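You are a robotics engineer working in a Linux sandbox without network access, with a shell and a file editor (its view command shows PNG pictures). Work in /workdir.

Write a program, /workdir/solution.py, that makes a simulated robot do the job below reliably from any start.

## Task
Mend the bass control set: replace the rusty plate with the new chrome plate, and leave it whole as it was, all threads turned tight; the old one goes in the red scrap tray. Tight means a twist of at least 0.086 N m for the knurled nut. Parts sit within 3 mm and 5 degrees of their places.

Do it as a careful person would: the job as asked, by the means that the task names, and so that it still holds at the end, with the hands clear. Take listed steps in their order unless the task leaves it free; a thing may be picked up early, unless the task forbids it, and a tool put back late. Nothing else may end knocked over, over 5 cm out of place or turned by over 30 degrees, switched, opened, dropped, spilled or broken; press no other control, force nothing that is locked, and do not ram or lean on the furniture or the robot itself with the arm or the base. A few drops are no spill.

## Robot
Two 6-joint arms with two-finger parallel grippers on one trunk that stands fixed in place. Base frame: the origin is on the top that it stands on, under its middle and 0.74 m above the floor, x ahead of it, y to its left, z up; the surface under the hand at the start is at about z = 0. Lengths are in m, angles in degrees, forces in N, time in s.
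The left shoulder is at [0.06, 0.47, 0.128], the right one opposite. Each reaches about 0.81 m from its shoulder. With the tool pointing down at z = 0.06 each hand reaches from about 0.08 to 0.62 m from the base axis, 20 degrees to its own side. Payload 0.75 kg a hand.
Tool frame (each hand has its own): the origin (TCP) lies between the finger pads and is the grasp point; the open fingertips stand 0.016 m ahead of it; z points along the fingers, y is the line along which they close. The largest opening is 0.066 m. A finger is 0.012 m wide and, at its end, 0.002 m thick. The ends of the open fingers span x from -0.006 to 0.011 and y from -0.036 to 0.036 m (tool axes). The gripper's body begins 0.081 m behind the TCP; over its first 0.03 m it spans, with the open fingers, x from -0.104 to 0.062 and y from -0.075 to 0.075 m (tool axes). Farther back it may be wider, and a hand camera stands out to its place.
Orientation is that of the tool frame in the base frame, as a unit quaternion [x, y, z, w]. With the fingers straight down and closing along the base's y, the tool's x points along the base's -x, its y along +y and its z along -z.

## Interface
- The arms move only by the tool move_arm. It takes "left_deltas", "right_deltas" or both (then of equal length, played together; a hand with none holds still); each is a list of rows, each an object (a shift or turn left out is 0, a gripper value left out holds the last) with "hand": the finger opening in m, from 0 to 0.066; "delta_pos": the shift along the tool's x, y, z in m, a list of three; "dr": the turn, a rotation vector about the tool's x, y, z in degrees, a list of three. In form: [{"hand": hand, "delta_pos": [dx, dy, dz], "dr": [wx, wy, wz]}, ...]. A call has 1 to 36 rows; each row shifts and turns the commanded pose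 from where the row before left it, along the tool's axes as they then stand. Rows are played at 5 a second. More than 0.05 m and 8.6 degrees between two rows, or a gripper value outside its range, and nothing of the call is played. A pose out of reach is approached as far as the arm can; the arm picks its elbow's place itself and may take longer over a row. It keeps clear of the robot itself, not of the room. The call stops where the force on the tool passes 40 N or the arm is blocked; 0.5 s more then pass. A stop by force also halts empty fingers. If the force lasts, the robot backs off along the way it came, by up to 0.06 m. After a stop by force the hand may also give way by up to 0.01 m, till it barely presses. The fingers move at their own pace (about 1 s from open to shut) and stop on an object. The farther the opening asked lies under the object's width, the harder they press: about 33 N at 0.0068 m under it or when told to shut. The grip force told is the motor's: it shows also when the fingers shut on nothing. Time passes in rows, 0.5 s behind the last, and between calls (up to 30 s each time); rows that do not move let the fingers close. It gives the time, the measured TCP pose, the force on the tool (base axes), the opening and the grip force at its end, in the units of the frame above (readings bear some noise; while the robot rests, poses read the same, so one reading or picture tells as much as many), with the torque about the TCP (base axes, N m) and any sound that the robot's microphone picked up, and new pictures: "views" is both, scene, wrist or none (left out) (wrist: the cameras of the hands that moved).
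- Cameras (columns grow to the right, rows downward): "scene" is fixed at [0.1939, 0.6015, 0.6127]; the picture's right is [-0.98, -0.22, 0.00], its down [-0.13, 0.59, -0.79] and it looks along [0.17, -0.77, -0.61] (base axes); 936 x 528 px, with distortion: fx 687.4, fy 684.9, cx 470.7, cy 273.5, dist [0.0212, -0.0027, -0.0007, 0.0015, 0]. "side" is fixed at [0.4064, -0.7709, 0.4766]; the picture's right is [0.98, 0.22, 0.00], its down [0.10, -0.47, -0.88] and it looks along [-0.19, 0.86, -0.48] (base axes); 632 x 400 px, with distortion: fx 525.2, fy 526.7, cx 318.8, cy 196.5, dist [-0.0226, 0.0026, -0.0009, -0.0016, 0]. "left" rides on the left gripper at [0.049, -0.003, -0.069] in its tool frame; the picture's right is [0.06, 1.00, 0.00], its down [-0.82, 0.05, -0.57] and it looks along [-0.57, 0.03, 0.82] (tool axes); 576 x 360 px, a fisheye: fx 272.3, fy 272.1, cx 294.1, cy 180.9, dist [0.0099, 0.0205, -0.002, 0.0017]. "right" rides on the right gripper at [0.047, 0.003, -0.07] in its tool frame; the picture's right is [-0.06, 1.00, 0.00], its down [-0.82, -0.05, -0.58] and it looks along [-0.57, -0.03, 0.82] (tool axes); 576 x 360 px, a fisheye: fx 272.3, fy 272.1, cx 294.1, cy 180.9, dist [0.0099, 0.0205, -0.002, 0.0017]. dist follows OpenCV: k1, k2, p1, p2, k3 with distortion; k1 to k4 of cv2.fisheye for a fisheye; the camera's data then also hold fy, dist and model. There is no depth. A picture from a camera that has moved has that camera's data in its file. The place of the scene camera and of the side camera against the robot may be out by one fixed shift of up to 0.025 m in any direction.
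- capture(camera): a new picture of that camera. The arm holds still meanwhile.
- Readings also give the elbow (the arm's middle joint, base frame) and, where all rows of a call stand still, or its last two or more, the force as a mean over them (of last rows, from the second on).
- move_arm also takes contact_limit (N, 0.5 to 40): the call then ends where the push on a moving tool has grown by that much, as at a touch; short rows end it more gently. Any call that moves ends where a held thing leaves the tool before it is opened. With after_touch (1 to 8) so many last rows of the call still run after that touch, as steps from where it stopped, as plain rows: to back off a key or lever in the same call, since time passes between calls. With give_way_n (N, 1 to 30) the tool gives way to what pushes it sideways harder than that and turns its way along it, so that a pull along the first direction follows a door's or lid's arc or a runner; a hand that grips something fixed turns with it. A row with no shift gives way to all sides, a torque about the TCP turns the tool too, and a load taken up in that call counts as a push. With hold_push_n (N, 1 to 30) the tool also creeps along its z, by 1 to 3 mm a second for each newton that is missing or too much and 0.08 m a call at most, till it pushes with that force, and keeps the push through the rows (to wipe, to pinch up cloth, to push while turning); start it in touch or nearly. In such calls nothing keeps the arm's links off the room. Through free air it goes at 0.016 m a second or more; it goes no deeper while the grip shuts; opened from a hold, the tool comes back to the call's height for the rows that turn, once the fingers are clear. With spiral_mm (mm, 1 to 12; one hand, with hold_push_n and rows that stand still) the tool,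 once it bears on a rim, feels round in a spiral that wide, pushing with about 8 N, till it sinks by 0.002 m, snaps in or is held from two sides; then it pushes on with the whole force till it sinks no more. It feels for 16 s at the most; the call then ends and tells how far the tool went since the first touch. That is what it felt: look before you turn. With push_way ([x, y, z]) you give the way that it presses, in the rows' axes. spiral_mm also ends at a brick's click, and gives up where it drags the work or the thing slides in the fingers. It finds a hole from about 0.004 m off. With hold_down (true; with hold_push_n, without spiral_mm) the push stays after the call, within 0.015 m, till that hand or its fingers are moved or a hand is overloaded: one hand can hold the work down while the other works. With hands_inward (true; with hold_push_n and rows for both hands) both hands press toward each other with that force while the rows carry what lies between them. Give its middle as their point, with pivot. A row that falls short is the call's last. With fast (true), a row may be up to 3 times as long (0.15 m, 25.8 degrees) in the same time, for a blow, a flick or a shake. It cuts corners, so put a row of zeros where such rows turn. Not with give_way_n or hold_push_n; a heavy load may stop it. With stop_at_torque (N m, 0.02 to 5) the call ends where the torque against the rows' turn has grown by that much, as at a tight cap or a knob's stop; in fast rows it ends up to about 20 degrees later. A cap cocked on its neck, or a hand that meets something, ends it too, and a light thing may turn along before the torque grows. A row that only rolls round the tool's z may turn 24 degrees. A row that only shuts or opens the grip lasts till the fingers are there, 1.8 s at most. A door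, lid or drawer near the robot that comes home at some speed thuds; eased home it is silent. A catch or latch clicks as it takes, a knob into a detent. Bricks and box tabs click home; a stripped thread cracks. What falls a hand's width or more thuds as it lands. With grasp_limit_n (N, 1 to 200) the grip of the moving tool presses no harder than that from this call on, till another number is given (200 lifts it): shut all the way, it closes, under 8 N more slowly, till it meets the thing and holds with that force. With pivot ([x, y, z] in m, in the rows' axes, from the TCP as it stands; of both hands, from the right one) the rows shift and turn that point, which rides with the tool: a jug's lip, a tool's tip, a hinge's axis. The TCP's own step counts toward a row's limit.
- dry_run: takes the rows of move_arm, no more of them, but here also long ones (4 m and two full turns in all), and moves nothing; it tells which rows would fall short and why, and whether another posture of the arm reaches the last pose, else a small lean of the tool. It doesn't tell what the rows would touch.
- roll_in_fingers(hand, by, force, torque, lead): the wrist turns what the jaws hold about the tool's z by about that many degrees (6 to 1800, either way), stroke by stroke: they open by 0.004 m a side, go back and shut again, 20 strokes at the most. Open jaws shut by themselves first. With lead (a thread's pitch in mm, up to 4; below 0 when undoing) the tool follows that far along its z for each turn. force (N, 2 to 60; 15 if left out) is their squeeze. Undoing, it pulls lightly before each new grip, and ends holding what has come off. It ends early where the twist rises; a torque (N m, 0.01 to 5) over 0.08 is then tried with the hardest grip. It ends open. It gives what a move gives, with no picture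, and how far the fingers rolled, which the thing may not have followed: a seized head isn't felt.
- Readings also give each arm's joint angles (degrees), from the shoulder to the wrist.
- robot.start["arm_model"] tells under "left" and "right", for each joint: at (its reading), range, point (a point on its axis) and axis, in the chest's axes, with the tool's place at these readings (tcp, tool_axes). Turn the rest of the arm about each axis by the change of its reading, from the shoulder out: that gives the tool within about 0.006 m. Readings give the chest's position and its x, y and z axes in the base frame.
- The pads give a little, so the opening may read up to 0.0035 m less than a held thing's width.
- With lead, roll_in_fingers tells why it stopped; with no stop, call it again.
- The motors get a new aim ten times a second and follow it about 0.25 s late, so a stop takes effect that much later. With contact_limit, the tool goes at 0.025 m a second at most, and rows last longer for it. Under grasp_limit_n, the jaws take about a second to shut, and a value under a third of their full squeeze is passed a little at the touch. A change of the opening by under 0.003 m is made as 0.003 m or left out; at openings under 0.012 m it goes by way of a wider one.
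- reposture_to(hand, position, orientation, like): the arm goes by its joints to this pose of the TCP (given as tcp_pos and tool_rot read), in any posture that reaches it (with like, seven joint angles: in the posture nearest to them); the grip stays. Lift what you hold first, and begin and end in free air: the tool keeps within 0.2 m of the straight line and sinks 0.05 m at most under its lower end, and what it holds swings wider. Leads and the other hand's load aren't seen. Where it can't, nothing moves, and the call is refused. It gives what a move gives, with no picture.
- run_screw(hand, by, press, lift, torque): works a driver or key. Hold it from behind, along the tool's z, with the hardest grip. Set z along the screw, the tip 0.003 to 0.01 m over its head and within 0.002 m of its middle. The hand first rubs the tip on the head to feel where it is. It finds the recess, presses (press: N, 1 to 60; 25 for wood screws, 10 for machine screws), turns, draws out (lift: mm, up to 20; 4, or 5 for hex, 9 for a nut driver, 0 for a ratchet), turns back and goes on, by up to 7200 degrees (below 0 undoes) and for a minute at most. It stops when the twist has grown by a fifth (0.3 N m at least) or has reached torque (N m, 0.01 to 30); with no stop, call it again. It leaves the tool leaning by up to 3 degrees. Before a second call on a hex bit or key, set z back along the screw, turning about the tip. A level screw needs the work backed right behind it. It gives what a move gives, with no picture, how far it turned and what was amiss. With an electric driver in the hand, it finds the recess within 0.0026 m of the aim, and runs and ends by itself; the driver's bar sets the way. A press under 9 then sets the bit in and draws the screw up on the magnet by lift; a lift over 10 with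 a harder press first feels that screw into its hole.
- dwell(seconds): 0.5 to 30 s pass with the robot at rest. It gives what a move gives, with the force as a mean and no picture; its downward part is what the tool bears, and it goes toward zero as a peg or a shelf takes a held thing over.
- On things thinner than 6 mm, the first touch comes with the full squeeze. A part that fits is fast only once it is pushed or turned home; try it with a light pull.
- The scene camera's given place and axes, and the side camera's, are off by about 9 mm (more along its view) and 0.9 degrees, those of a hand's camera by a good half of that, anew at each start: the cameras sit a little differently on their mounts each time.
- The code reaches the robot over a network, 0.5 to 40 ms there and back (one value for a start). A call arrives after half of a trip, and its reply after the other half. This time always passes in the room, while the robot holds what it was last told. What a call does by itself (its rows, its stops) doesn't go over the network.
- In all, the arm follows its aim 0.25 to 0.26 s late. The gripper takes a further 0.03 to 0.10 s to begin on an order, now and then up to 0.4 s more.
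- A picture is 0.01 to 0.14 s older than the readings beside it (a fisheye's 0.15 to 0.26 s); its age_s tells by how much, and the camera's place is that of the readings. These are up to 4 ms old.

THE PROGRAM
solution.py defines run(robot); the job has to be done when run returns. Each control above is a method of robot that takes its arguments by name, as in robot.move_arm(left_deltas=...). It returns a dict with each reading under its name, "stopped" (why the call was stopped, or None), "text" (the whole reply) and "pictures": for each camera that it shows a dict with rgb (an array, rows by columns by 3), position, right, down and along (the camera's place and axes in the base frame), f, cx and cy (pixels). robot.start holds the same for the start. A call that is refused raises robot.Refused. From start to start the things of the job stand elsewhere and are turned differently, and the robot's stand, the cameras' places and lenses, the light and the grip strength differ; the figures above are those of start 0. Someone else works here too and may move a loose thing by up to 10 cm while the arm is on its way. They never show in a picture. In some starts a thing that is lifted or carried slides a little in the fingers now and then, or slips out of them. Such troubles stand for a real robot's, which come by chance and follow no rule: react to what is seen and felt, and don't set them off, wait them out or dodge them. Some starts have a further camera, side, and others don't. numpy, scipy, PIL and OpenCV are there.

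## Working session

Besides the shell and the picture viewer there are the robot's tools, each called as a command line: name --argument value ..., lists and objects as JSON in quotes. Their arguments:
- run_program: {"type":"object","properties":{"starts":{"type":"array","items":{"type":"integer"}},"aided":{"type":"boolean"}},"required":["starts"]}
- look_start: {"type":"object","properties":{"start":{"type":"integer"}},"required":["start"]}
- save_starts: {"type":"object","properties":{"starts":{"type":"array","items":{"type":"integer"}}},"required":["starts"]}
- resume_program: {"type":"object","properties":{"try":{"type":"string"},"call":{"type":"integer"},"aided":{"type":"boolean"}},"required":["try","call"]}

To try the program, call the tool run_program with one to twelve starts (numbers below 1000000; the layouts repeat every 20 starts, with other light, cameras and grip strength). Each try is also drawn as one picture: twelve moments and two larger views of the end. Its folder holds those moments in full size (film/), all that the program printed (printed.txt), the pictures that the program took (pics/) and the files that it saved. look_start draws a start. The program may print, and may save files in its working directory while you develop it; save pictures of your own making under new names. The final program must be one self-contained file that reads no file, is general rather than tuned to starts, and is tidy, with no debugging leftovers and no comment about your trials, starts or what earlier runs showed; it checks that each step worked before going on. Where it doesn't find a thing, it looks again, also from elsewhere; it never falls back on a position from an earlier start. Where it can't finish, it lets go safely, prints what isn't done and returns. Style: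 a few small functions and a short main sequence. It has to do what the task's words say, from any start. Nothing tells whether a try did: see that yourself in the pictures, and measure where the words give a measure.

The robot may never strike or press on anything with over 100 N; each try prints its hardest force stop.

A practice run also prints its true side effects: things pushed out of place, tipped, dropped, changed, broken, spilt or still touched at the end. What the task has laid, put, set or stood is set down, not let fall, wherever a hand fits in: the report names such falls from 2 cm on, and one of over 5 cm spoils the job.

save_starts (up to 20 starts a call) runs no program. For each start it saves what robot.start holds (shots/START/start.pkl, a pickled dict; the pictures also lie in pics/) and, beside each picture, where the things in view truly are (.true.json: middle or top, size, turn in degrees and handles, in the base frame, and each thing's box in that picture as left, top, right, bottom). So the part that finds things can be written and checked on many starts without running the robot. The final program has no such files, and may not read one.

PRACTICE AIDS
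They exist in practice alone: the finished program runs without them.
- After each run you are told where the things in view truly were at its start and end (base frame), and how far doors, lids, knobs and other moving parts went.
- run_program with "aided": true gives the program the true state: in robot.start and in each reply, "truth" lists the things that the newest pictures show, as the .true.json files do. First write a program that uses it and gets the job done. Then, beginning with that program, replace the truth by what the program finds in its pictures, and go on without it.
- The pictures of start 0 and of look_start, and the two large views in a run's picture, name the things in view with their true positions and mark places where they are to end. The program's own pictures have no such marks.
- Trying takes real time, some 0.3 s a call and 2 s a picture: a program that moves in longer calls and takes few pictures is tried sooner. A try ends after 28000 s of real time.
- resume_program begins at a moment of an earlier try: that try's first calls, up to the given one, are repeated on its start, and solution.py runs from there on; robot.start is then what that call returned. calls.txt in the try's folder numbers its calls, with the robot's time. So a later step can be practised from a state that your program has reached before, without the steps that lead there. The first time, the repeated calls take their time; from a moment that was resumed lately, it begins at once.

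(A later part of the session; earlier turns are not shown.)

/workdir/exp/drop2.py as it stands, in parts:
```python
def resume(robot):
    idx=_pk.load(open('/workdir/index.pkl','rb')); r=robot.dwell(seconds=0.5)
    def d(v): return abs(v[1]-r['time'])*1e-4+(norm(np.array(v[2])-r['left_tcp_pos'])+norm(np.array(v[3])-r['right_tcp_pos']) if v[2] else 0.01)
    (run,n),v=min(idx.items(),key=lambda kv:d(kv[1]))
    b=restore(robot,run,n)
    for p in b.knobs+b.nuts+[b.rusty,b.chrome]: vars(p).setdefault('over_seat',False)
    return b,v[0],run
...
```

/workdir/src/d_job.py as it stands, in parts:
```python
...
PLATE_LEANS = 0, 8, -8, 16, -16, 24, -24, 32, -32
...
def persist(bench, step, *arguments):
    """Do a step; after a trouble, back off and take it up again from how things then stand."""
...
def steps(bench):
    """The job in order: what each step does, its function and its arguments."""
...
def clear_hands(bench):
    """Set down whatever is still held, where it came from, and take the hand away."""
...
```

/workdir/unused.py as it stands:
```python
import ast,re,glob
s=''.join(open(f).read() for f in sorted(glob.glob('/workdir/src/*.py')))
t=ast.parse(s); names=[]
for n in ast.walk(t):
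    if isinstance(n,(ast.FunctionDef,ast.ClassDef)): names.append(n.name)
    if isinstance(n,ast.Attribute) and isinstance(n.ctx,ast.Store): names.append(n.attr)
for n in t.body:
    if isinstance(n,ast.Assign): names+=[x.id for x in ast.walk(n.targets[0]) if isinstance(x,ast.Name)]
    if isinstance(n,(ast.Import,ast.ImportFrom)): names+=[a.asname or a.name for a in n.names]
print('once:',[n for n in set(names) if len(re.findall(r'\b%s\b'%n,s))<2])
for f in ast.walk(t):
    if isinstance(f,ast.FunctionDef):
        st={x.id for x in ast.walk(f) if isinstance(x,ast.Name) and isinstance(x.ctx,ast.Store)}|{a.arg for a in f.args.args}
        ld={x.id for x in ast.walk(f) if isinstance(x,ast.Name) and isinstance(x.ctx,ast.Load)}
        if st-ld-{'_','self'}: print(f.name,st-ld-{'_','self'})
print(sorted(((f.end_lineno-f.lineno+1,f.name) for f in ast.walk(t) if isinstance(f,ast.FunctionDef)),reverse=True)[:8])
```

```bash
cd /workdir && cat src/d_job.py
```

```text
# ---------------------------------------------------------------- knobs and nuts

STROKE = 270              # degrees that the wrist turns between two grips
NUT_OPENING = 0.026
CLEARANCE = 0.0022        # of the turning fingertips over the plate
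TIGHT = 0.086             # N m
LEANS = 0, 16, -16, 23, -23, 30, -30
BODY = grid(np.linspace(-0.104, 0.062, 18), np.linspace(-0.075, 0.075, 16), [-0.078])   # the gripper's front


def fit_small(picture, kind, camera, thing, between=None):
    """Correct a knob's or nut's frame across its axis; between is the gap that it shows through."""
    if kind is KNOB:
        layer, edges = picture.light, knob_outline(thing.inner(camera.position))
    else:
        layer, edges = picture.blue, nut_outline()
    if between:
        edges = edges[:, abs(edges[0, :, 1]) < between / 2 - 0.0025]
    return fit_outline(picture, layer, camera, thing, edges, [0.003, 0.002, 1e-5, 0.01, 0.01, 0.01], (6, 4, 3, 2))


def look_at_load(arm):
    """Where a held knob or nut sits in the fingers, if the picture tells."""
    load, met = fit_small(arm.picture(), arm.held.kind, arm.mount, arm.load, between=arm["gripper_width"])
    return load if met > 0.4 else arm.load


def clutter(picture, thing, x, y):
    """The share of these points round a frame that is seen to be other than bare table."""
    return (plan_view([picture], "table", thing.outer(grid(x, y, [0]))) < -0.5).mean()


def locate(bench, part):
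    """Learn where a knob or nut stands on the table, from a hand over it that leans as far as it has to."""
    def grip(thing):
        goals = [Frame(thing.position, bench.base.axes) @ small_load(lean=lean).inverse() for lean in LEANS]
        return next((goal for goal in goals if bench.arm.reaches(goal, margin=0.012)), goals[0])

    part.place = hover(bench.arm, part.kind, part.place, grip, bench.lookalikes(part))


def park(bench, part):
    """Stand the held knob or nut on a free place on the table."""
    arm = bench.arm
    around = np.linspace(-0.024, 0.024, 13)
    for spot in free_spots(bench, part):
        goal = arm.grip_at(spot)
        arm.travel(goal)
        if clutter(arm.picture(), spot, around, 1.3 * around) < 0.05:
            arm.align(goal)
            if arm.touch(goal) < 0.006:
                part.place = levelled(arm.tool @ arm.load, 0)
                arm.let_go(SMALL_OPENING)
                return locate(bench, part)
    raise Trouble(f"there is no room for the {part.kind.name}")


def clears_set(base, goal):
    """Whether the open fingers and the gripper's body stay clear of the set with the hand at goal."""
    points = base.inner(goal.outer(np.r_[finger_outline(SMALL_OPENING)[0], BODY]))
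    heights = np.where(outside(CHROME, points) < 0.005, KNOB_TOP, BASE_TOP)
    return (points[:, 2] > heights)[outside(BASE, points) < 0.001].all()


def choose_small_grip(bench, thing):
    """A round thing's frame, turned as the hand with most room would be, and its frame in that hand; or None."""
    picture, square = bench.arm.picture(), Frame(thing.position, bench.base.axes)
    along, across = np.linspace(-0.016, 0.016, 9), np.outer([-1, 1], np.linspace(0.016, 0.032, 5)).ravel()
    costs = {(angle, lean): clutter(picture, spun(square, angle), along, across) + abs(angle) / 400 + abs(lean) / 100
             for angle in range(-90, 91, 30) for lean in LEANS}
    for angle, lean in sorted(costs, key=costs.get):
        goal = spun(square, angle) @ small_load(lean=lean).inverse()
        if clears_set(bench.base, goal) and bench.arm.reaches(goal, margin=0.008):
            return spun(square, angle), small_load(lean=lean)


def get_over(bench, part):
    """Bring a hand that reaches it over a knob or nut on the table. Returns the part's frame, turned as the hand is."""
    def rank(arm):
        return arm.stretch(over(upright_grip(part.place))) > REACH, norm(part.seat.position - arm.shoulder)

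    for arm in sorted(bench.arms, key=rank):
        bench.use(arm).fingers(SMALL_OPENING)
        locate(bench, part)
        grip = choose_small_grip(bench, part.place)
        if grip:
            thing, arm.load = grip
            return hover(arm, part.kind, thing, arm.grip_at, bench.lookalikes(part))
    raise Trouble(f"the {part.kind.name} is out of reach")


def pick_up(bench, part):
    """Take a knob or nut from the table, with the fingertips close to its foot."""
    thing = get_over(bench, part)
    arm, kind = bench.arm, part.kind
    arm.align(arm.grip_at(thing))
    arm.glide(raised(arm.grip_at(thing), 0.035))
    picture = arm.picture()
    thing, score = find([picture], kind, thing, 0.008)
    thing, met = fit_small(picture, kind, arm.tool @ arm.mount, thing)
    if score < kind.least or met < 0.25:
        raise Trouble(f"the {kind.name} does not stand under the hand")
    if not arm.skim(arm.grip_at(thing), kind.height / 5):
        raise Trouble(f"the fingers did not get beside the {kind.name}")
    if not arm.grasp(kind):
        raise Trouble(f"the fingers missed the {kind.name}")
    arm.held, arm.load = part, Frame(arm.tool.inner(thing.position) * [1, 0, 1], arm.load.axes)
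    arm.glide(raised(arm.tool, 0.01))
    arm.load = spun(look_at_load(arm), wrapped(part.place.yaw - thing.yaw) * (kind is KNOB))


def lower_on_shaft(bench, seat, slack):
    """Thread the held knob or nut over its shaft, till it bears within slack of the seat."""
    arm = bench.arm
    in_reach = arm is bench.nearest_arm(seat) or arm.reaches(arm.grip_at(seat))
    if norm(arm.load.axes[:2, 2]) > 0.1 or not in_reach:
        raise Trouble(f"this grip does not bring the {arm.held.kind.name} to its shaft")
    for x, y in MM * np.array([[0, 0], [0, 0], [-1.3, 0], [1.3, 0], [0, -1.3], [0, 1.3]]):
        goal = arm.grip_at(seat.nudged([x, y, 0, 0, 0, 0]))
        approach(bench, goal)
        arm.descend(raised(goal, SHAFT_TOP + 0.003 - seat.position[2]), within=0.0008)
        if arm.touch(goal) < slack:
            return
        arm.relax()
    raise Trouble(f"the {arm.held.kind.name} did not go over its shaft")


def grasp_on_shaft(arm, part):
    """Shut the fingers on a part that is on the set."""
    if not arm.grasp(part.kind):
        raise Trouble(f"the {part.kind.name} is not between the fingers")
    part.place = None


def pull_knob(bench, knob):
    arm = bench.use(bench.nearest_arm(knob.seat))
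    arm.load = small_load(0.002)
    goal = arm.grip_at(knob.seat)
    arm.fingers(SMALL_OPENING)
    approach(bench, goal)
    if not arm.descend(goal, within=0.002):
        raise Trouble("the fingers did not get beside the knob")
    arm.relax()
    grasp_on_shaft(arm, knob)
    if not arm.glide(raised(arm.tool, 0.013), push=25) or not arm.grips(KNOB):
        raise Trouble("the knob did not come off")
    arm.held = knob
    arm.glide(raised(arm.tool, 0.003))


def push_knob(bench, knob):
    arm = bench.arm
    lower_on_shaft(bench, knob.seat, slack=0.006)
    if not arm.heard("snap"):
        arm.press(KNOB_FOOT + TIP - 0.004, push=22)
    if not arm.heard("snap"):
        raise Trouble("the knob did not snap home")
    knob.place = arm.held = None
    arm.let_go(SMALL_OPENING)


def stroke_start(arm, seat, wrist_turn):
    """The seat, turned so that a hand that holds a nut on it has its wrist at that angle."""
    return spun(seat, wrist_turn - arm.wrist_turn(upright_grip(seat)))


def get_round_nut(bench, nut, wrist_turn):
    """Bring the open fingers round a nut on its shaft, just clear of the plate, which they feel for."""
    arm = bench.use(bench.nearest_arm(nut.seat))
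    goal = upright_grip(stroke_start(arm, nut.seat, wrist_turn))
    arm.fingers(NUT_OPENING)
    approach(bench, goal)
    if not arm.skim(goal, CLEARANCE):
        raise Trouble("the fingers did not get beside the nut")
    return arm


def regrip(arm, nut, wrist_turn, height=CLEARANCE):
    """Let the nut go, turn the wrist to the start of a stroke, and take the nut again."""
    arm.fingers(NUT_OPENING)
    arm.roll(arm.wrist_turn(arm.tool) - wrist_turn)
    arm.shift(0.6 * (nut.seat.outer(height * UP) - arm.tool.outer([GRIP_X, 0, TIP])))
    grasp_on_shaft(arm, nut)


def turn_nut(arm, nut, angle):
    """Turn a nut that is on its shaft, where it cannot fall. Tells whether the fingers still have it."""
    arm.held = None
    nut.wound += angle
    return arm.roll(angle) and arm["gripper_width"] > NUT.half[0]


def undo_nut(bench, nut):
    arm = get_round_nut(bench, nut, -STROKE / 2)
    for _ in range(14):
        regrip(arm, nut, -STROKE / 2, CLEARANCE + 0.003 * np.clip(1 - nut.wound / THREAD_TURN, 0, 1))
        if turn_nut(arm, nut, -STROKE) and nut.wound < 0:
            arm.load = small_load(arm.tool.position[2] - TIP - THREAD_TOP)
            lifted = arm.glide(raised(arm.tool, 0.004), step=0.0015) and arm.glide(raised(arm.tool, 0.008))
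            if lifted and arm.grips(NUT):
                arm.held = nut
                arm.glide(raised(arm.tool, 0.006))
                return
            arm = get_round_nut(bench, nut, -STROKE / 2)
    raise Trouble("the nut did not come off")


def start_nut(bench, nut):
    arm = bench.arm
    lower_on_shaft(bench, levelled(stroke_start(arm, nut.seat, STROKE / 2), THREAD_TOP), slack=0.008)
    nut.place, nut.wound, nut.twists = None, 0, []
    turn_nut(arm, nut, STROKE)
    arm.let_go(NUT_OPENING)


def tighten_stroke(arm, nut):
    """One stroke in short steps. Tells whether the twist has risen well over that of the free nut."""
    excess = 0
    while arm.wrist_turn(arm.tool) > -STROKE / 2 and turn_nut(arm, nut, 10):
        nut.twists.append(arm["torque"][2])
        excess = max(excess + nut.twists[-1] - np.median(nut.twists) - TIGHT, 0)
        if excess > 2 * TIGHT:
            return True
    return excess > TIGHT and arm["gripper_width"] < NUT.half[0]


def tighten_nut(bench, nut):
    """Run the nut down in whole strokes, and feel for the plate in the last ones."""
    arm = get_round_nut(bench, nut, STROKE / 2)
    while nut.wound < 2 * THREAD_TURN:
        regrip(arm, nut, STROKE / 2)
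        if nut.wound + 2 * STROKE < THREAD_TURN:
            turn_nut(arm, nut, STROKE)
            nut.twists.append(arm["torque"][2])
        elif tighten_stroke(arm, nut):
            arm.fingers(NUT_OPENING)
            arm.let_go(NUT_OPENING)
            return
    raise Trouble("the nut does not get tight")


# ---------------------------------------------------------------- plates

PLATE_OPENING = 0.046
PLATE_LEANS = 0, 8, -8, 16, -16, 24, -24, 32, -32


def either_way(arm, thing, load):
    """The hand's frames that have a plate at thing, either way round; first the one that is easier on the wrist."""
    def effort(goal):
        return abs(arm.wrist_turn(goal) - arm.wrist_turn(arm.aim)) + abs(arm.wrist_turn(goal)) / 2

    return sorted((spun(thing, angle) @ load.inverse() for angle in (0, 180)), key=effort)


def plate_goal(arm, thing):
    """The hand's frame at a plate's place. Once it carries the plate, it makes do with the edge of its reach."""
    goals = either_way(arm, thing, arm.load)
    for goal in filter(arm.reaches, goals):
        return goal
    goal = min(goals, key=lambda goal: arm.stretch(goal) + 1e-4 * abs(arm.wrist_turn(goal)))
    if arm.held and arm.stretch(over(goal)) < REACH + 0.005 and abs(arm.wrist_turn(goal)) < 165:
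        return goal
    raise Trouble("the plate's place is out of reach")


def choose_plate_grip(bench, part, place):
    """Set to work the arm, with the most upright hand, that can bring a plate from there to where it belongs."""
    places = place, raised(bench.tray, 0.01) if part is bench.rusty else part.seat
    bench.arm.retire()
    for load in map(plate_load, PLATE_LEANS):
        for arm in sorted(bench.arms, key=lambda arm: sum(norm(place.position - arm.shoulder) for place in places)):
            if all(any(map(arm.reaches, either_way(arm, place, load))) for place in places):
                bench.use(arm).load = load
                arm.fingers(PLATE_OPENING)
                return arm
    raise Trouble("no arm reaches both of the plate's places")


def across_tray(arm, tray):
    """Where the hand sees the tray past the plate that it carries."""
    goal = plate_goal(arm, raised(tray, 0.01))
    view = raised(rolled(goal, 90 * np.sign(arm.wrist_turn(goal))), 0.13)
    return arm.within_reach(view @ Frame([0.015, 0, 0], np.eye(3)))


def pull_plate(arm, part, goal, height):
    """Take a plate that lies on the pots with the hand at goal, and draw it up over the shafts to that height."""
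    if not arm.glide(goal) and arm.tool.position[2] > goal.position[2] + 0.006:
        raise Trouble(f"the fingers did not get beside the {part.kind.name}")
    arm.relax()
    grasp_on_shaft(arm, part)
    if not arm.glide(raised(arm.tool, height), push=18) or not arm.grips(part.kind):
        raise Trouble(f"the {part.kind.name} did not come off")
    arm.held = part


def lift_plate(bench, part):
    arm = choose_plate_grip(bench, part, part.seat)
    goal = plate_goal(arm, part.seat)
    approach(bench, goal)
    pull_plate(arm, part, goal, 0.028)


def lay_in_tray(bench, rusty):
    arm = bench.arm
    bench.tray = hover(arm, TRAY, bench.tray, lambda tray: across_tray(arm, tray))
    goal = plate_goal(arm, raised(bench.tray, 0.01))
    arm.travel(goal)
    if arm.touch(goal) > 0.014:
        raise Trouble("the rusty plate did not go down into the tray")
    rusty.place = levelled(arm.tool @ arm.load, 0)
    arm.let_go(0.038)
    picture = arm.picture()
    plate, score = find([picture], RUSTY, rusty.place, 0.03)
    beside = plate.outer(grid([-0.021, 0.021], np.linspace(-0.07, 0.07, 8), [0.004]))
    if score < RUSTY.least or plan_view([picture], "red", beside).sum() <= 0:
        raise Trouble("the rusty plate does not lie in the tray")


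def look_at_plate(arm, picture, kind, plate, spread):
    """Correct the frame of a plate under the hand, which is good to about spread in its own axes."""
    camera, origin = plate.inverse() @ arm.tool @ arm.mount, Frame(np.zeros(3), np.eye(3))
    layer = picture.blue if kind.holes else picture.rust
    seen, met = fit_outline(picture, layer, camera, origin, plate_outline(), spread, (14, 14, 10, 6, 3, 2, 2))
    if met < 0.4:
        raise Trouble(f"the {kind.name} is no longer under the hand")
    return plate @ seen


def look_at_held_plate(arm, picture):
    """Where the chrome plate sits in the fingers, if the picture tells."""
    load, met = fit_outline(picture, picture.blue, arm.mount, arm.load, plate_outline(),
                            [0.002, 0.0007, 0.003, 1, 4, 1.5], (12, 8, 5, 3, 2, 2))
    return load if met > 0.35 else arm.load


def look_at_laid_plate(bench, seat):
    """The frame of the chrome plate, once it has been let go on the pots."""
    picture = approach(bench, upright_grip(bench.base))
    plate, met = fit_outline(picture, picture.blue, picture.tool @ picture.mount, seat, plate_outline(holes=()),
                             [0.002, 0.002, 0.006, 2, 4, 1.5], (14, 10, 6, 3, 2, 2))
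    if met < 0.5:
        raise Trouble("the chrome plate does not lie on the pots")
    return plate


def way_out(picture, plate):
    """The way away from wood that a fallen plate lies on or against; None if it lies free."""
    strips = [grid(side * np.linspace(0.02, 0.032, 4), np.linspace(-0.06, 0.06, 13), [0]) for side in (-1, 1)]
    wood = [(plan_view([picture], "wood", plate.outer(strip)) > 0).mean() for strip in strips]
    if plate.position[2] < REST_TOP - 0.005 and max(wood) > 0.08:
        return np.copysign(1, wood[0] - wood[1]) * levelled(plate, 0).axes[:, 0]


def drag_plate(arm, part, way):
    """Press the fingertips on a plate that cannot be gripped where it lies, and draw it aside."""
    goal = arm.grip_at(levelled(part.place, 0.008))
    arm.fingers(0.012)
    arm.align(goal)
    arm.glide(goal, push=3.5)
    arm.wipe(0.04 * way)
    part.place = Frame(part.place.position + 0.02 * way, part.place.axes)
    raise Trouble(f"the {part.kind.name} did not lie free")


def close_in(arm, kind, plate):
    """Come down to just over a plate, look again and set the hand square to it. Returns the plate's frame.

    If the plate seems to move sideways on the way, most of that comes from a slant of the hand.
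    """
    height = arm.tool.position[2]
    arm.align(arm.grip_at(plate))
    arm.glide(arm.grip_at(raised(plate, 0.03)))
    seen = look_at_plate(arm, arm.picture(), kind, plate, [0.002, 0.002, 0.003, 1, 0.5, 1])
    drift = np.degrees(plate.inner(seen.position)[0] / max(height - arm.tool.position[2], 0.04))
    seen = Frame(seen.position, seen.axes @ turn([0, np.clip(0.6 * drift, -3, 3), 0]))
    arm.align(arm.grip_at(seen))
    return seen


def pick_up_plate(bench, part):
    """Take a plate from where it lies, as deep between the fingers as what is under it allows."""
    def grip(plate):
        part.place = plate
        return plate_goal(arm, plate)

    arm, kind = choose_plate_grip(bench, part, part.place), part.kind
    plate = grip(hover(arm, kind, part.place, grip)) @ arm.load
    picture = arm.picture()
    plate = part.place = look_at_plate(arm, picture, kind, plate, [0.005, 0.005, 0.01, 3, 0.7, 3])
    way = way_out(picture, plate)
    if way is not None:
        drag_plate(arm, part, way)
    plate = close_in(arm, kind, plate)
    if arm.glide(arm.grip_at(plate), push=3.5):
        arm.relax()
    else:
        arm.load = arm.tool.inverse() @ plate
    if not arm.grasp(kind):
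        raise Trouble(f"the fingers missed the {kind.name}")
    arm.held = part
    arm.glide(raised(arm.tool, 0.015))
    if part is bench.chrome:
        arm.load = look_at_held_plate(arm, arm.picture())


def seat_chrome_plate(bench, chrome):
    """Lower the plate over the shafts and let it slide down the bushings; where it catches, shift it."""
    arm = bench.arm
    seat = plate_goal(arm, chrome.seat) @ arm.load
    arm.rise()
    arm.shift([min(seat.position[0] - arm.tool.position[0], 0), 0, 0])
    load = look_at_held_plate(arm, approach(bench, arm.grip_at(seat)))
    if norm(load.position - arm.load.position) > 0.0014:
        arm.load = load
    goal = arm.grip_at(seat)
    for _ in range(6):
        arm.descend(raised(goal, 0.026), within=0.0008)
        arm.glide(raised(goal, 0.013))
        if arm.tool.position[2] > goal.position[2] + 0.02:
            raise Trouble("the chrome plate did not go over the shafts")
        chrome.fell_at(seat)
        arm.let_go(PLATE_OPENING)
        plate = look_at_laid_plate(bench, seat)
        if plate.position[2] < seat.position[2] + 0.0022:
            chrome.place = None
            return
        arm.travel(goal)
        pull_plate(arm, chrome, raised(goal, plate.position[2] - seat.position[2]), 0.028)
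        goal = seat @ levelled(plate, seat.position[2]).inverse() @ goal
    raise Trouble("the chrome plate does not go down on the pots")


# ---------------------------------------------------------------- the job

def back_off(bench):
    """After a trouble: take the hand up and away, and stand a held knob or nut on the table."""
    arm = bench.arm
    if not arm.held:
        arm.let_go(arm["gripper_width"] + 0.01 if arm["gripper_width"] < 0.025 else PLATE_OPENING)
    elif arm.held.kind in (KNOB, NUT):
        park(bench, arm.held)
    else:
        arm.relax()
        arm.rise()


def persist(bench, step, *arguments):
    """Do a step; after a trouble, back off and take it up again from how things then stand."""
    for attempt in range(10):
        try:
            if attempt:
                back_off(bench)
            return step(bench, *arguments)
        except Trouble as trouble:
            last = trouble
    raise last


def take(bench, part):
    """Get a part into the hand, from where it lies or from its seat. One that fell over that is sought there first."""
    off_seat, off_table = {"knob": (pull_knob, pick_up), "nut": (undo_nut, pick_up)}.get(
        part.kind.name, (lift_plate, pick_up_plate))
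    if bench.arm.held is not part:
        seated, part.over_seat = part.over_seat or not part.place, False
        (off_seat if seated else off_table)(bench, part)


def carry(bench, part, put):
    take(bench, part)
    put(bench, part)


def fit_nut(bench, nut):
    """Start a nut and tighten it; one that has been spinning without getting tight is started afresh."""
    if nut.wound >= 2 * THREAD_TURN:
        nut.wound = THREAD_TURN
        carry(bench, nut, park)
    if nut.place:
        carry(bench, nut, start_nut)
    tighten_nut(bench, nut)


def steps(bench):
    """The job in order: what each step does, its function and its arguments."""
    knobs, nuts = list(enumerate(bench.knobs, 1)), list(enumerate(bench.nuts, 1))[::-1]
    return ([(f"pull knob {n} off", carry, knob, park) for n, knob in knobs]
            + [(f"undo nut {n}", carry, nut, park) for n, nut in nuts]
            + [("lay the rusty plate in the tray", carry, bench.rusty, lay_in_tray)]
            + [("fit the chrome plate", carry, bench.chrome, seat_chrome_plate)]
            + [(f"fit and tighten nut {n}", fit_nut, nut) for n, nut in nuts]
            + [(f"push knob {n} on", carry, knob, push_knob) for n, knob in knobs])


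def clear_hands(bench):
    """Set down whatever is still held, where it came from, and take the hand away."""
    arm, part = bench.arm, bench.arm.held
    with suppress(Trouble, arm.robot.Refused):
        if part:
            goal = arm.grip_at(part.place or part.seat)
            arm.travel(goal)
            arm.glide(raised(goal, -0.02))
        if arm.tool.position[2] < CRUISE - 0.01:
            arm.let_go(PLATE_OPENING)
        arm.retire()


def run(robot):
    bench = Bench(robot)
    to_do = [("the whole job",)]
    try:
        persist(bench, survey)
        to_do = steps(bench)
        while to_do:
            persist(bench, *to_do[0][1:])
            del to_do[0]
        print("The chrome plate is fitted, its nuts are tight, the knobs are on and the rusty plate is in the tray.")
    except (Trouble, robot.Refused, ValueError) as trouble:
        print(f"Stopped, as {trouble}. Not done: {'; '.join(step[0] for step in to_do)}.")
    clear_hands(bench)
```

```bash
cd /workdir && cat exp/go.py exp/drop2.py exp/lean.py mk.sh; ls runs | tail -20; head -c 6000 runs/068_start10/trace.txt
```

```text
def main(robot):
    bench,i,run=resume(robot); print(run,i)
    persist(bench,*steps(bench)[7][1:]); clear_hands(bench)

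def resume(robot):
    idx=_pk.load(open('/workdir/index.pkl','rb')); r=robot.dwell(seconds=0.5)
    def d(v): return abs(v[1]-r['time'])*1e-4+(norm(np.array(v[2])-r['left_tcp_pos'])+norm(np.array(v[3])-r['right_tcp_pos']) if v[2] else 0.01)
    (run,n),v=min(idx.items(),key=lambda kv:d(kv[1]))
    b=restore(robot,run,n)
    for p in b.knobs+b.nuts+[b.rusty,b.chrome]: vars(p).setdefault('over_seat',False)
    return b,v[0],run
def tell(robot,arm,name,near=None):
    robot.dwell(seconds=1.5)
    T=robot.capture(camera='scene').get('truth',[])+robot.capture(camera=arm.side).get('truth',[])
    L=[(mm(np.array(c)-near).round().astype(int).tolist(),int(t['tilt'])) for c,t in {tuple(t['centre']):t for t in T if t['name'].endswith(name)}.items()]
    old=tell.last.get(name,[]); L.sort(key=lambda x:norm(np.array(x[0][:2])))
    return L[:1]
tell.last={}
PLAN={}
_play=Arm.play
def _play2(arm,rows,aim,**o):
    if PLAN.get('s') and arm.held:
        rows=[dict(r) for r in rows]
        for i,r in enumerate(rows):
            PLAN['s'][0]-=norm(np.array(r.get('delta_pos',[0,0,0.])))
            if PLAN['s'][0]<0:
                name=arm.held.kind.name; del PLAN['s'][0]
                r['hand']=min(arm['gripper_width']+0.007,0.066); rest=rows[i+1:i+3]; rest+=[{}]*(2-len(rest))
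                arm.note(arm.robot.move_arm(**{arm.side+'_deltas':(rows[:i+1]+rest)[-36:]},**o)); arm.aim=arm.read.nudged(-arm.sag)
                tip=arm.tool.outer([GRIP_X,0,TIP])
                m=('DROP',arm.robot.n,name,int(tip[2]*1e3),*tell(arm.robot,arm,name,tip*[1,1,0])); print(*m); tr(*m)
                return _play(arm,[{'hand':0},{},{}],arm.aim)
    return _play(arm,rows,aim,**o)
Arm.play=_play2
def with_drops(bench,drops,first=0,last=None):
    for i,(name,*step) in list(enumerate(steps(bench)))[first:last]:
        PLAN['s']=[s*MM for s in drops.get(i,[])]
        persist(bench,*step)
    PLAN.clear(); bench.arm.retire()

def main(robot):
    global PLATE_LEANS
    bench=Bench(robot); persist(bench,survey); S=steps(bench)
    for _,*s in S[:6]: persist(bench,*s)
    far=bench.base.position[1]>.09
    PLATE_LEANS=32,-32
    if far:
        real=bench.tray; bench.tray=Frame([.33,-.12,0],yawed(-95))
        persist(bench,take,bench.rusty); arm=bench.arm; g=plate_goal(arm,raised(bench.tray,.002)); arm.travel(across_tray(arm,bench.tray)); arm.travel(g); print('touch',arm.touch(g)); arm.let_go(.038)
    else: persist(bench,*S[6][1:])
    print(bench.arm.side,turn_vector(bench.arm.load.axes@plate_load(0).axes.T).round())
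    PLATE_LEANS=(24,-24) if int(bench.chrome.place.position[0]*1e4)%3 else (32,-32)
    persist(bench,*S[7][1:]); print(bench.arm.side,turn_vector(bench.arm.load.axes@plate_load(0).axes.T).round()); clear_hands(bench)
#!/bin/bash
cd /workdir; cat src/*.py exp/harness.py "$@" > solution.py; python3 -m py_compile solution.py
064_start102
064_start90
064_start91
064_start92
064_start93
064_start94
064_start95
064_start96
064_start97
064_start98
064_start99
065_start0
066_start0
066_start10
066_start12
066_start13
066_start2
066_start9
067_start12
068_start10
1013 >> carry chrome plate-46.7
1013   >> seat_chrome_plate chrome plate-46.7
1014     [dry] left hand would fall short: row 1, 2 (row 1: joint 5 at its end (1 is at the shoulder); short by 0.018 m and 24.0 degrees; another posture of the arm reaches th
1016     >> approach
1017       [move_arm] left hand out of reach, approached as far as the arm can: row 12 (row 12: joint 5 at its end (1 is at the shoulder); short by 0.008 m and 7.0 degrees)
1018       [move_arm] left hand out of reach, approached as far as the arm can: row 1 (row 1: joint 5 at its end (1 is at the shoulder); short by 0.007 m and 7.0 degrees)
1021       fit_base [0 0 0] d [-0.  0.  0. -0. -0.  0.]
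1021       find control set r80 [413.1 -22.7   0. ] [  0.    0.  -21.6] d [46. 24.] s 0.13
1021       fit_base [0 0 0] d [-0.  0.  0. -0.  0.  0.]
1021       fit_base [0 0 0] d [-0.  0.  0. -0. -0.  0.]
1021       !! approach Trouble('the set does not show where it should')
1021 >> back_off
1025 >> carry chrome plate-46.7
1025   >> seat_chrome_plate chrome plate-46.7
1026     [dry] left hand would fall short: row 1, 2, 3 (row 1: joint 5 at its end (1 is at the shoulder); short by 0.043 m and 92.0 degrees; another posture of the arm reaches
1027     >> approach
1028       [move_arm] left hand out of reach, approached as far as the arm can: row 1 (row 1: joint 5 at its end (1 is at the shoulder); short by 0.007 m and 4.0 degrees)
1029       [move_arm] left hand out of reach, approached as far as the arm can: row 1 (row 1: joint 5 at its end (1 is at the shoulder); short by 0.008 m and 6.0 degrees)
1032       fit_base [0 0 0] d [-0.  0.  0. -0. -0. -0.]
1032       find control set r80 [393.1 -14.7   0. ] [  0.    0.  -18.6] d [26. 32.] s 0.13
1032       fit_base [0 0 0] d [-0.  0.  0. -0.  0.  0.]
1032       fit_base [0 0 0] d [-0.  0.  0. -0.  0.  0.]
1032       !! approach Trouble('the set does not show where it should')
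1032 >> back_off
1037   [move_arm] left hand out of reach, approached as far as the arm can: row 2 (row 2: joint 5 at its end (1 is at the shoulder); short by 0.009 m and 0.0 degrees)
1037 >> carry chrome plate-46.7
1037   >> seat_chrome_plate chrome plate-46.7
1038     [dry] left hand would fall short: row 1, 2, 3 (row 1: joint 5 at its end (1 is at the shoulder); short by 0.046 m and 93.0 degrees; another posture of the arm reaches
1039     >> approach
1040       [move_arm] left hand out of reach, approached as far as the arm can: row 1 (row 1: joint 5 at its end (1 is at the shoulder); short by 0.01 m and 8.0 degrees)
1041       [move_arm] left hand out of reach, approached as far as the arm can: row 1 (row 1: joint 5 at its end (1 is at the shoulder); short by 0.009 m and 7.0 degrees)
1044       fit_base [0 0 0] d [-0.  0.  0.  0.  0. -0.]
1044       find control set r80 [395.1 -10.7   0. ] [  0.    0.  -18.6] d [28. 36.] s 0.13
1044       fit_base [0 0 0] d [-0.  0.  0. -0.  0.  0.]
1044       fit_base [0 0 0] d [-0.  0.  0. -0.  0.  0.]
1044       !! approach Trouble('the set does not show where it should')
1044 >> back_off
1049   [move_arm] left hand out of reach, approached as far as the arm can: row 2 (row 2: joint 5 at its end (1 is at the shoulder); short by 0.005 m and 0.0 degrees)
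1049 >> carry chrome plate-46.7
1049   >> seat_chrome_plate chrome plate-46.7
1050     [dry] left hand would fall short: row 1, 2, 3 (row 1: joint 5 at its end (1 is at the shoulder); short by 0.048 m and 92.0 degrees; another posture of the arm reaches
1051     >> approach
1052       [move_arm] left hand out of reach, approached as far as the arm can: row 1 (row 1: joint 5 at its end (1 is at the shoulder); short by 0.009 m and 7.0 degrees)
1053       [move_arm] left hand out of reach, approached as far as the arm can: row 1 (row 1: joint 5 at its end (1 is at the shoulder); short by 0.009 m and 7.0 degrees)
1056       fit_base [0 0 0] d [-0.  0.  0. -0.  0.  0.]
1056       find control set r80 [389.1  -6.7   0. ] [  0.    0.  -18.6] d [22. 40.] s 0.13
1056       fit_base [0 0 0] d [-0.  0.  0.  0.  0.  0.]
1056       fit_base [0 0 0] d [-0.  0.  0.  0. -0.  0.]
1056       !! approach Trouble('the set does not show where it should')
1056 >> back_off
1061   [move_arm] left hand out of reach, approached as far as the arm can: row 2 (row 2: joint 5 at its end (1 is at the shoulder); short by 0.007 m and 0.0 degrees)
1061 >> carry chrome plate-46.7
1061   >> seat_chrome_plate chrome plate-46.7
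1062     [dry] left hand would fall short: row 1, 2, 3 (row 1: joint 5 at its end (1 is at the shoulder); short by 0.049 m and 91.0 degrees; another posture of the arm reaches
1063     [move_arm] left hand out of reach, approached as far as the arm can: row 1 (row 1: joint 5 at its end (1 is at the shoulder); short by 0.005 m and 0.0 degrees)
1064     >> approach
1065       [move_arm] left hand out of reach, approached as far as the arm can: row 1 (row 1: joint 5 at its end (1 is at the shoulder); short by 0.007 m and 0.0 degrees)
1066       [move_arm] left hand out of reach, approached as far as the arm can: row 1 (row 1: joint 5 at its end (1 is at the shoulder); short by 0.009 m and 7.0 degrees)
1067       [move_arm] left hand out of reach, approached as far as the arm can: row 1 (row 1: joint 5 at its end (1 is at the shoulder); short by 0.01 m and 7.0 degrees)
1070       fit_base [0 0 0] d [ 0.  0.  0.  0. -0.  0.]
1070       find control set r80 [393.1  -2.7   0. ] [  0.    0.  -15.6] d [26. 44.] s 0.13
1070       fit_base [0 0 0] d [-0.  0.  0.  0.  0.  0.]
1070       fit_base [0 0 0] d [-0.  0.  0.  0.  0.  0.]
1070       !! approach Trouble('the set does not show where it should')
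1070 >> back_off
1075   [move_arm] left hand out of reach, approached as far as the arm can: row 3 (row 3: joint 5 at its end (1 is at the shoulder); short by 0.013 m and 0.0 degrees)
1075 >> carry chrome plate-46.7
1075   >> seat_chrome_plate chrome plate-46.7
1076     [dry] left hand would fall short: row 1, 2, 3 (row 1: joint 5 at its end (1 is a
```

```bash
cd /workdir && cat mkindex.py exp/harness.py | head -150; grep -n ">> carry" runs/066_start10/trace.txt | head -20; cat runs/066_start10/printed.txt | head -30
```

```text
import glob,pickle,sys,os
idx=pickle.load(open('index.pkl','rb')) if os.path.exists('index.pkl') else {}
for run in sorted(glob.glob('runs/%s_start*'%sys.argv[1])):
    D=pickle.load(open(run+'/log.pkl','rb')); name=run.split('/')[1]
    tops=[(int(l.split()[0]),l.split()[2]) for l in open(run+'/trace.txt') if l[5:7]=='>>'][1:]
    by={l['n']:l for l in D['log']}
    for i,(n,w) in enumerate(tops):
        m=n
        while by[m]['name'] in ('dry_run','capture'): m-=1
        r=by[m]['r']; idx[(name,n)]=(i,r.get('time'),tuple(r.get('left_tcp_pos',())),tuple(r.get('right_tcp_pos',())))
    print(name,' '.join('%d'%n for n,w in tops))
pickle.dump(idx,open('index.pkl','wb'))

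import pickle as _pk, os as _os, traceback as _tb, time as _time
np.set_printoptions(precision=2,suppress=True,linewidth=200)
LOG=[]; ARMS={}; TRACE=[]; SPY=[None]; BENCH=[None]; DEPTH=[0]
_init=Arm.__init__
def _init2(s,robot,side): _init(s,robot,side); ARMS[side]=s
Arm.__init__=_init2
_binit=Bench.__init__
def _binit2(s,robot): _binit(s,robot); BENCH[0]=s
Bench.__init__=_binit2
def tr(*a): TRACE.append('%4d %s'%(SPY[0].n,'  '*DEPTH[0])+' '.join(str(x) for x in a))
def _plain(v):
    if isinstance(v,Frame): return ('F',v.position,v.axes)
    if isinstance(v,Kind): return ('K',v.name,v.height)
    if isinstance(v,Arm): return ('A',v.side)
    if isinstance(v,Part): return ('Q',_plain(vars(v)))
    if isinstance(v,Picture): return ('P',v.shot,_plain(v.tool),_plain(v.mount),v.opening,v.held,v.tint)
    if isinstance(v,dict): return {k:_plain(x) for k,x in v.items()}
    if isinstance(v,list): return [_plain(x) for x in v]
    if isinstance(v,tuple): return ('T',[_plain(x) for x in v])
    return v
def _live(v):
    if isinstance(v,tuple):
        if v[0]=='F': return Frame(v[1],v[2])
        if v[0]=='K':
            return [k for k in globals().values() if isinstance(k,Kind) and k.name==v[1]][0]
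        if v[0]=='A': return ARMS[v[1]]
        if v[0]=='Q': q=Part(None,None); vars(q).update(_live(v[1])); return q
        if v[0]=='P': return Picture(v[1],_live(v[2]),_live(v[3]),*v[4:])
        return tuple(_live(x) for x in v[1])
    if isinstance(v,dict): return {k:_live(x) for k,x in v.items()}
    if isinstance(v,list): return [_live(x) for x in v]
    return v
_pinit=Picture.__init__
def _pinit2(s,shot,*a): _pinit(s,shot,*a); s.shot=shot
Picture.__init__=_pinit2
STATES={}
def _snap():
    b=BENCH[0]
    STATES[SPY[0].n]=dict(bench=_plain(vars(b)),arms={a.side:_plain({k:v for k,v in vars(a).items() if k not in('robot','reply')}) for a in b.arms})
def restore(robot,run,n):
    S=_pk.load(open('/workdir/runs/%s/log.pkl'%run,'rb'))['states'][n]; robot.n=n
    b=Bench.__new__(Bench); BENCH[0]=b
    for side in S['arms']: a=Arm.__new__(Arm); a.robot=robot; ARMS[side]=a
    for side,v in S['arms'].items(): vars(ARMS[side]).update(_live(v)); ARMS[side].note(robot.dwell(seconds=0.5))
    vars(b).update(_live(S['bench']))
    for a in b.arms:
        if isinstance(a.held,Part): a.held=[p for p in b.knobs+b.nuts+[b.rusty,b.chrome] if p.kind.name==a.held.kind.name and norm(p.seat.position-a.held.seat.position)<1e-6][0]
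    return b
def go_on(bench,first,last=None):
    for _,*step in steps(bench)[first:last]: persist(bench,*step)
    bench.arm.retire()
class Spy:
    def __init__(s,robot): s._r=robot; s.start=robot.start; s.Refused=robot.Refused; s.n=0; SPY[0]=s
    def __getattr__(s,name):
        f=getattr(s._r,name)
        def call(**k):
            r=f(**k); s.n+=1
            rec=dict(n=s.n,name=name,k=k,r=dict(r))
            if name=='capture':
                a=ARMS.get(k['camera'])
                if a is not None: rec['arm']=dict(read=(a.read.position,a.read.axes),tool=(a.tool.position,a.tool.axes),error=a.error.copy(),mount=(a.mount.position,a.mount.axes),opening=a['gripper_width'],side=a.side,held=tuple(a.held.kind.half) if a.held else (0,0),tint=a.tint,load=(a.load.position,a.load.axes) if a.load else None)
            LOG.append(rec)
            if name=='dry_run':
                if 'short' in r['text']: tr('[dry]',r['text'][:160].replace('\n',' / '))
            elif name!='capture' and text(r): tr('[%s] %s'%(name,text(r)[:200]))
            return r
        return call
def truth(robot,name): return [t for t in robot.start['truth'] if t['name']==name]
def text(r): return ' / '.join(l for l in r['text'].split('\n') if l and not l.startswith(('left_','right_','chest','time','left joints','right joints')))
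def mm(v): return (np.asarray(v)*1000).round(1)
def err(a): return np.r_[a.error*[1e3,1e3,1e3,1,1,1],turn_vector(a.twist.axes)[2]].round(1)
def fr(f): return '%s %s'%(mm(f.position),turn_vector(f.axes@(DOWN if f.axes[2,2]<0 else np.eye(3))).round(1))
def state(a): return '%s tip %s F %s w %.1f'%(a.side[0],mm(a.tool.outer([GRIP_X,0,TIP])),np.array(a['wrist_force']).round(0),a['gripper_width']*1e3)
def _wrap(owner,name,say):
    f=getattr(owner,name) if owner else globals().get(name)
    if f is None: return
    def g(*a,**k):
        r=f(*a,**k); m=say(r,*a,**k)
        if m: tr(name,m)
        return r
    setattr(owner,name,g) if owner else globals().__setitem__(name,g)
def _step(name):
    f=globals().get(name)
    if f is None: return
    def g(*a,**k):
        if DEPTH[0]==0 and BENCH[0] and BENCH[0].chrome and name!='survey': _snap()
        tr('>>',name,*[x.kind.name+str(mm(x.seat.position[1])) for x in a if isinstance(x,Part)]); DEPTH[0]+=1
        try: return f(*a,**k)
        except Trouble as e:
            if not getattr(e,"told",0): e.told=1; tr("!!",name,repr(e)); "slipped" in str(e) and "PLAN" in globals() and 0 or print(SPY[0].n,str(e).replace("the ","").replace("chrome plate","")[:28],end="; ")
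            raise
        finally: DEPTH[0]-=1
    globals()[name]=g
_wrap(None,'find',lambda r,p,k,near,rad,*a,**kw:'%s r%d %s d %s s %.2f'%(k.name,rad*1e3,fr(r[0]),mm(r[0].position-near.position)[:2],r[1]))
_wrap(None,'fit_base',lambda r,p,*a:'%s d %s'%(r[1],(r[0].beyond(p.tool)*[1e3,1e3,1e3,1,1,1]).round(1)))
_wrap(None,'fit_outline',lambda r,p,l,c,t,*a:'%s d %s q %.2f'%(fr(r[0]),(r[0].beyond(t)*[1e3,1e3,1e3,1,1,1]).round(1),r[1]))
_wrap(None,'fit_mount',lambda r,*a:'%.2f'%r[1])
_wrap(None,'measure_base',lambda r,*a:fr(r))
_wrap(Arm,'correct',lambda r,a,t:'%s %s'%(a.side[0],err(a)))
_wrap(Arm,'glide',lambda r,a,g,*x,**k:'%s miss %s %s'%(r,(a.tool.beyond(g)*[1e3,1e3,1e3,1,1,1]).round(1),state(a)))
_wrap(Arm,'press',lambda r,a,h,*x,**k:'dz %.1f %s'%((a.tool.position[2]-h)*1e3,state(a)))
_wrap(Arm,'wipe',lambda r,a,v:'%s %s'%(mm(v),state(a)))
_wrap(Arm,'touch',lambda r,*a,**k:'%.1f'%(r*1e3))
_wrap(Arm,'grasp',lambda r,a,k:'%s %s'%(r,state(a)))
_wrap(Arm,'roll',lambda r,a,x,**k:'%d tz %.2f j %d %s'%(x,a['torque'][2],a['joint angles'][6],state(a)) if a['gripper_width']<0.02 else '')
for _n in 'survey carry park pick_up pull_knob push_knob undo_nut fit_nut scrap_rusty_plate fit_chrome_plate search approach hover choose_plate_grip start_nut tighten_nut pick_up_plate lift_plate lay_in_tray seat_chrome_plate back_off drag_plate'.split(): _step(_n)
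_run=run
def run(robot):
    spy=Spy(robot); t0=_time.time()
    try: globals().get('main',_run)(spy)
    except Trouble as e: print("END",repr(e))
    except Exception: print(_tb.format_exc()[-500:]); tr(_tb.format_exc())
    finally:
        print('calls',spy.n,'real',round(_time.time()-t0))
        _pk.dump(dict(log=LOG,start=dict(robot.start),states=STATES),open('log.pkl','wb')); open('trace.txt','w').write('\n'.join(TRACE)+'\n')
24:  66 >> carry knob-98.7
41: 157 >> carry knob-46.7
58: 246 >> carry knob5.3
75: 341 >> carry nut5.3
112: 493 >> carry nut-46.7
149: 647 >> carry nut-98.7
186: 799 >> carry rusty plate-46.7
210: 947 >> carry chrome plate-46.7
227:1016 >> carry chrome plate-46.7
232:1021 >> carry chrome plate-46.7
237:1026 >> carry chrome plate-46.7
242:1031 >> carry chrome plate-46.7
247:1036 >> carry chrome plate-46.7
252:1041 >> carry chrome plate-46.7
257:1046 >> carry chrome plate-46.7
262:1051 >> carry chrome plate-46.7
267:1056 >> carry chrome plate-46.7
right [  0. -32.   0.]
1011 plate's place is out of reac; 1017 plate's place is out of reac; 1022 plate's place is out of reac; 1027 plate's place is out of reac; 1032 plate's place is out of reac; 1037 plate's place is out of reac; 1042 plate's place is out of reac; 1047 plate's place is out of reac; 1052 plate's place is out of reac; 1057 plate's place is out of reac; END Trouble("the plate's place is out of reach")
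calls 1057 real 779
```

```bash
cd /workdir && sed -n 205,232p runs/066_start10/trace.txt | cut -c1-260; python3 mkindex.py 066; cat > exp/go.py <<'E'

def main(robot):
    global PLATE_LEANS
    bench,i,run=resume(robot); print(run,i); PLATE_LEANS=24,-24
    persist(bench,*steps(bench)[7][1:]); clear_hands(bench)
E
./mk.sh exp/drop2.py exp/go.py
```

```text
 924     glide True miss [ 1.6 -0.8 -0.2  0.  -0.2 -0.1] r tip [ 298.8 -268.5    9. ] F [1. 0. 4.] w 31.0
 930     glide False miss [ 0.9  0.2  4.9  0.  -0.3  0.2] r tip [ 298.2 -267.4    2.1] F [-1.  0.  9.] w 31.0
 930     touch -2.1
 944     glide True miss [-1.4 -0.5  0.5 -0.7  0.7 -0.1] r tip [ 297.5 -266.3   23.1] F [ 0.  0. -7.] w 38.1
 947     find rusty plate r30 [ 292.  -268.5    0. ] [ 0.   0.  77.6] d [-2. -2.] s 0.83
 947 >> carry chrome plate-46.7
 947   >> pick_up_plate chrome plate-46.7
 947     >> choose_plate_grip chrome plate-46.7
 954     >> hover
 959       find chrome plate r30 [337.1 143.3  18. ] [ 0.   0.  83.4] d [-8. -4.] s 0.92
 964       find chrome plate r30 [335.1 141.3  18. ] [ 0.   0.  83.4] d [-2. -2.] s 0.90
 967     fit_outline [ 1.  -2.1 -1.5] [ 2.9  0.  -1. ] d [ 1.  -2.1 -1.5  2.9  0.  -1. ] q 0.71
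 981     glide True miss [-1.  -0.8 -0.3 -0.3 -0.1 -0.2] l tip [340.2 140.6  40.2] F [ 1. -2.  4.] w 45.8
 983     fit_outline [ 0.2 -0.2  0.8] [-0.4  0.   0. ] d [ 0.2 -0.2  0.8 -0.4  0.   0. ] q 0.74
 994     glide True miss [-0.2 -1.9  0.6  0.3  0.3 -0.3] l tip [341.2 139.8  11.8] F [-1.  1.  3.] w 45.8
 999     grasp True l tip [341.4 138.6  11.5] F [-0. -1.  1.] w 31.0
1008     glide True miss [-0.6  1.1 -0.5  0.7  0.6 -0.1] l tip [340.7 139.9  25.9] F [-0. -1. -6.] w 31.0
1010     fit_outline [ 2.3 -0.1  9.5] [-24.6 -25.4  88. ] d [-0.1 -0.1  0.6  0.3  0.1  0.6] q 0.59
1010   >> seat_chrome_plate chrome plate-46.7
1011     [dry] left hand would fall short: row 1, 2 (row 1: joint 5 at its end (1 is at the shoulder); short by 0.018 m and 24.0 degrees; another posture of the arm reaches th
1011     !! seat_chrome_plate Trouble("the plate's place is out of reach")
1011 >> back_off
1016 >> carry chrome plate-46.7
1016   >> seat_chrome_plate chrome plate-46.7
1017     [dry] left hand would fall short: row 1, 2 (row 1: joint 5 at its end (1 is at the shoulder); short by 0.022 m and 31.0 degrees; another posture of the arm reaches th
1017     !! seat_chrome_plate Trouble("the plate's place is out of reach")
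1017 >> back_off
1021 >> carry chrome plate-46.7
066_start0 66 152 238 330 481 639 794 902
066_start10 66 157 246 341 493 647 799 947 1011 1016 1017 1021 1022 1026 1027 1031 1032 1036 1037 1041 1042 1046 1047 1051 1052 1056
066_start12 68 159 245 331 484 635 788 893
066_start13 68 162 254 342 491 647 801 930 1125 1140 1185 1201 1265 1281 1355 1371 1412 1428
066_start2 68 158 248 337 486 636 790 902 1009 1014 1045 1050 1103 1108 1151 1156 1200 1205 1236 1241
066_start9 68 160 249 335 485 637 787 897
```

resume_program --try "066_start10" --call 947 --aided true

```text
start 10: the program ran to its end; ended at 1157 s after 209 calls; force stops 0; side effects: none; picture: runs/069_start10/film.png
truly, at the start (base frame, m): chrome plate middle [0.345, 0.151, 0.019], turned -5.0 degrees; knurled nut middle [0.366, 0.012, 0.039], turned -90.0 degrees; dome knob middle [0.366, 0.012, 0.053], turned -90.0 degrees; knurled nut middle [0.366, -0.04, 0.039], turned -90.0 degrees; dome knob middle [0.366, -0.04, 0.053], turned -90.0 degrees; knurled nut middle [0.366, -0.092, 0.039], turned -90.0 degrees; dome knob middle [0.366, -0.092, 0.053], turned -90.0 degrees; rusty plate middle [0.366, -0.04, 0.035], turned -90.0 degrees; red scrap tray top [0.294, -0.248, 0.004], turned -100.0 degrees; plate rest middle [0.345, 0.151, 0.009], turned -95.0 degrees; scrap tray middle [0.294, -0.248, 0.014], turned -100.0 degrees; leaflet middle [0.609, 0.017, 0.133], turned -84.0 degrees; ferrite bar middle [0.296, -0.48, 0.018], turned -90.0 degrees; keeper bar middle [0.351, -0.48, 0.018], turned -90.0 degrees; ribbed board middle [0.351, -0.48, 0.007], turned -90.0 degrees; keeper bar middle [0.406, -0.48, 0.018], turned -90.0 degrees
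truly, at the end (base frame, m): chrome plate middle [0.366, -0.04, 0.035], turned 90.0 degrees; knurled nut middle [0.294, 0.051, 0.003], turned 113.0 degrees; dome knob middle [0.297, 0.007, 0.009], turned -90.0 degrees; knurled nut middle [0.257, -0.057, 0.003], turned -22.0 degrees; dome knob middle [0.297, -0.035, 0.009], turned -89.0 degrees; knurled nut middle [0.367, -0.17, 0.003], turned -22.0 degrees; dome knob middle [0.297, -0.09, 0.009], turned -89.0 degrees; rusty plate middle [0.294, -0.249, 0.005], turned 171.0 degrees; red scrap tray top [0.294, -0.25, 0.004], turned -100.0 degrees; ferrite bar middle [0.296, -0.48, 0.018], turned -90.0 degrees; keeper bar middle [0.351, -0.48, 0.018], turned -90.0 degrees; scrap tray middle [0.294, -0.25, 0.014], turned -100.0 degrees; ribbed board middle [0.351, -0.48, 0.007], turned -90.0 degrees; keeper bar middle [0.406, -0.48, 0.018], turned -90.0 degrees; plate rest middle [0.345, 0.15, 0.009], turned -95.0 degrees; pickup base middle [0.291, -0.66, 0.023], turned -90.0 degrees
066_start10 7
calls 1155 real 81
```

```bash
cd /workdir && ./mk.sh && python3 unused.py; awk 'length>120{print FILENAME": "FNR}' src/*.py
```

```text
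once: ['run', '__getitem__', '__matmul__']
[(33, 'fit_base'), (27, 'matches'), (25, 'seat_chrome_plate'), (24, 'survey'), (24, 'pick_up_plate'), (24, '__init__'), (23, 'glide'), (23, 'fit_mount')]
```

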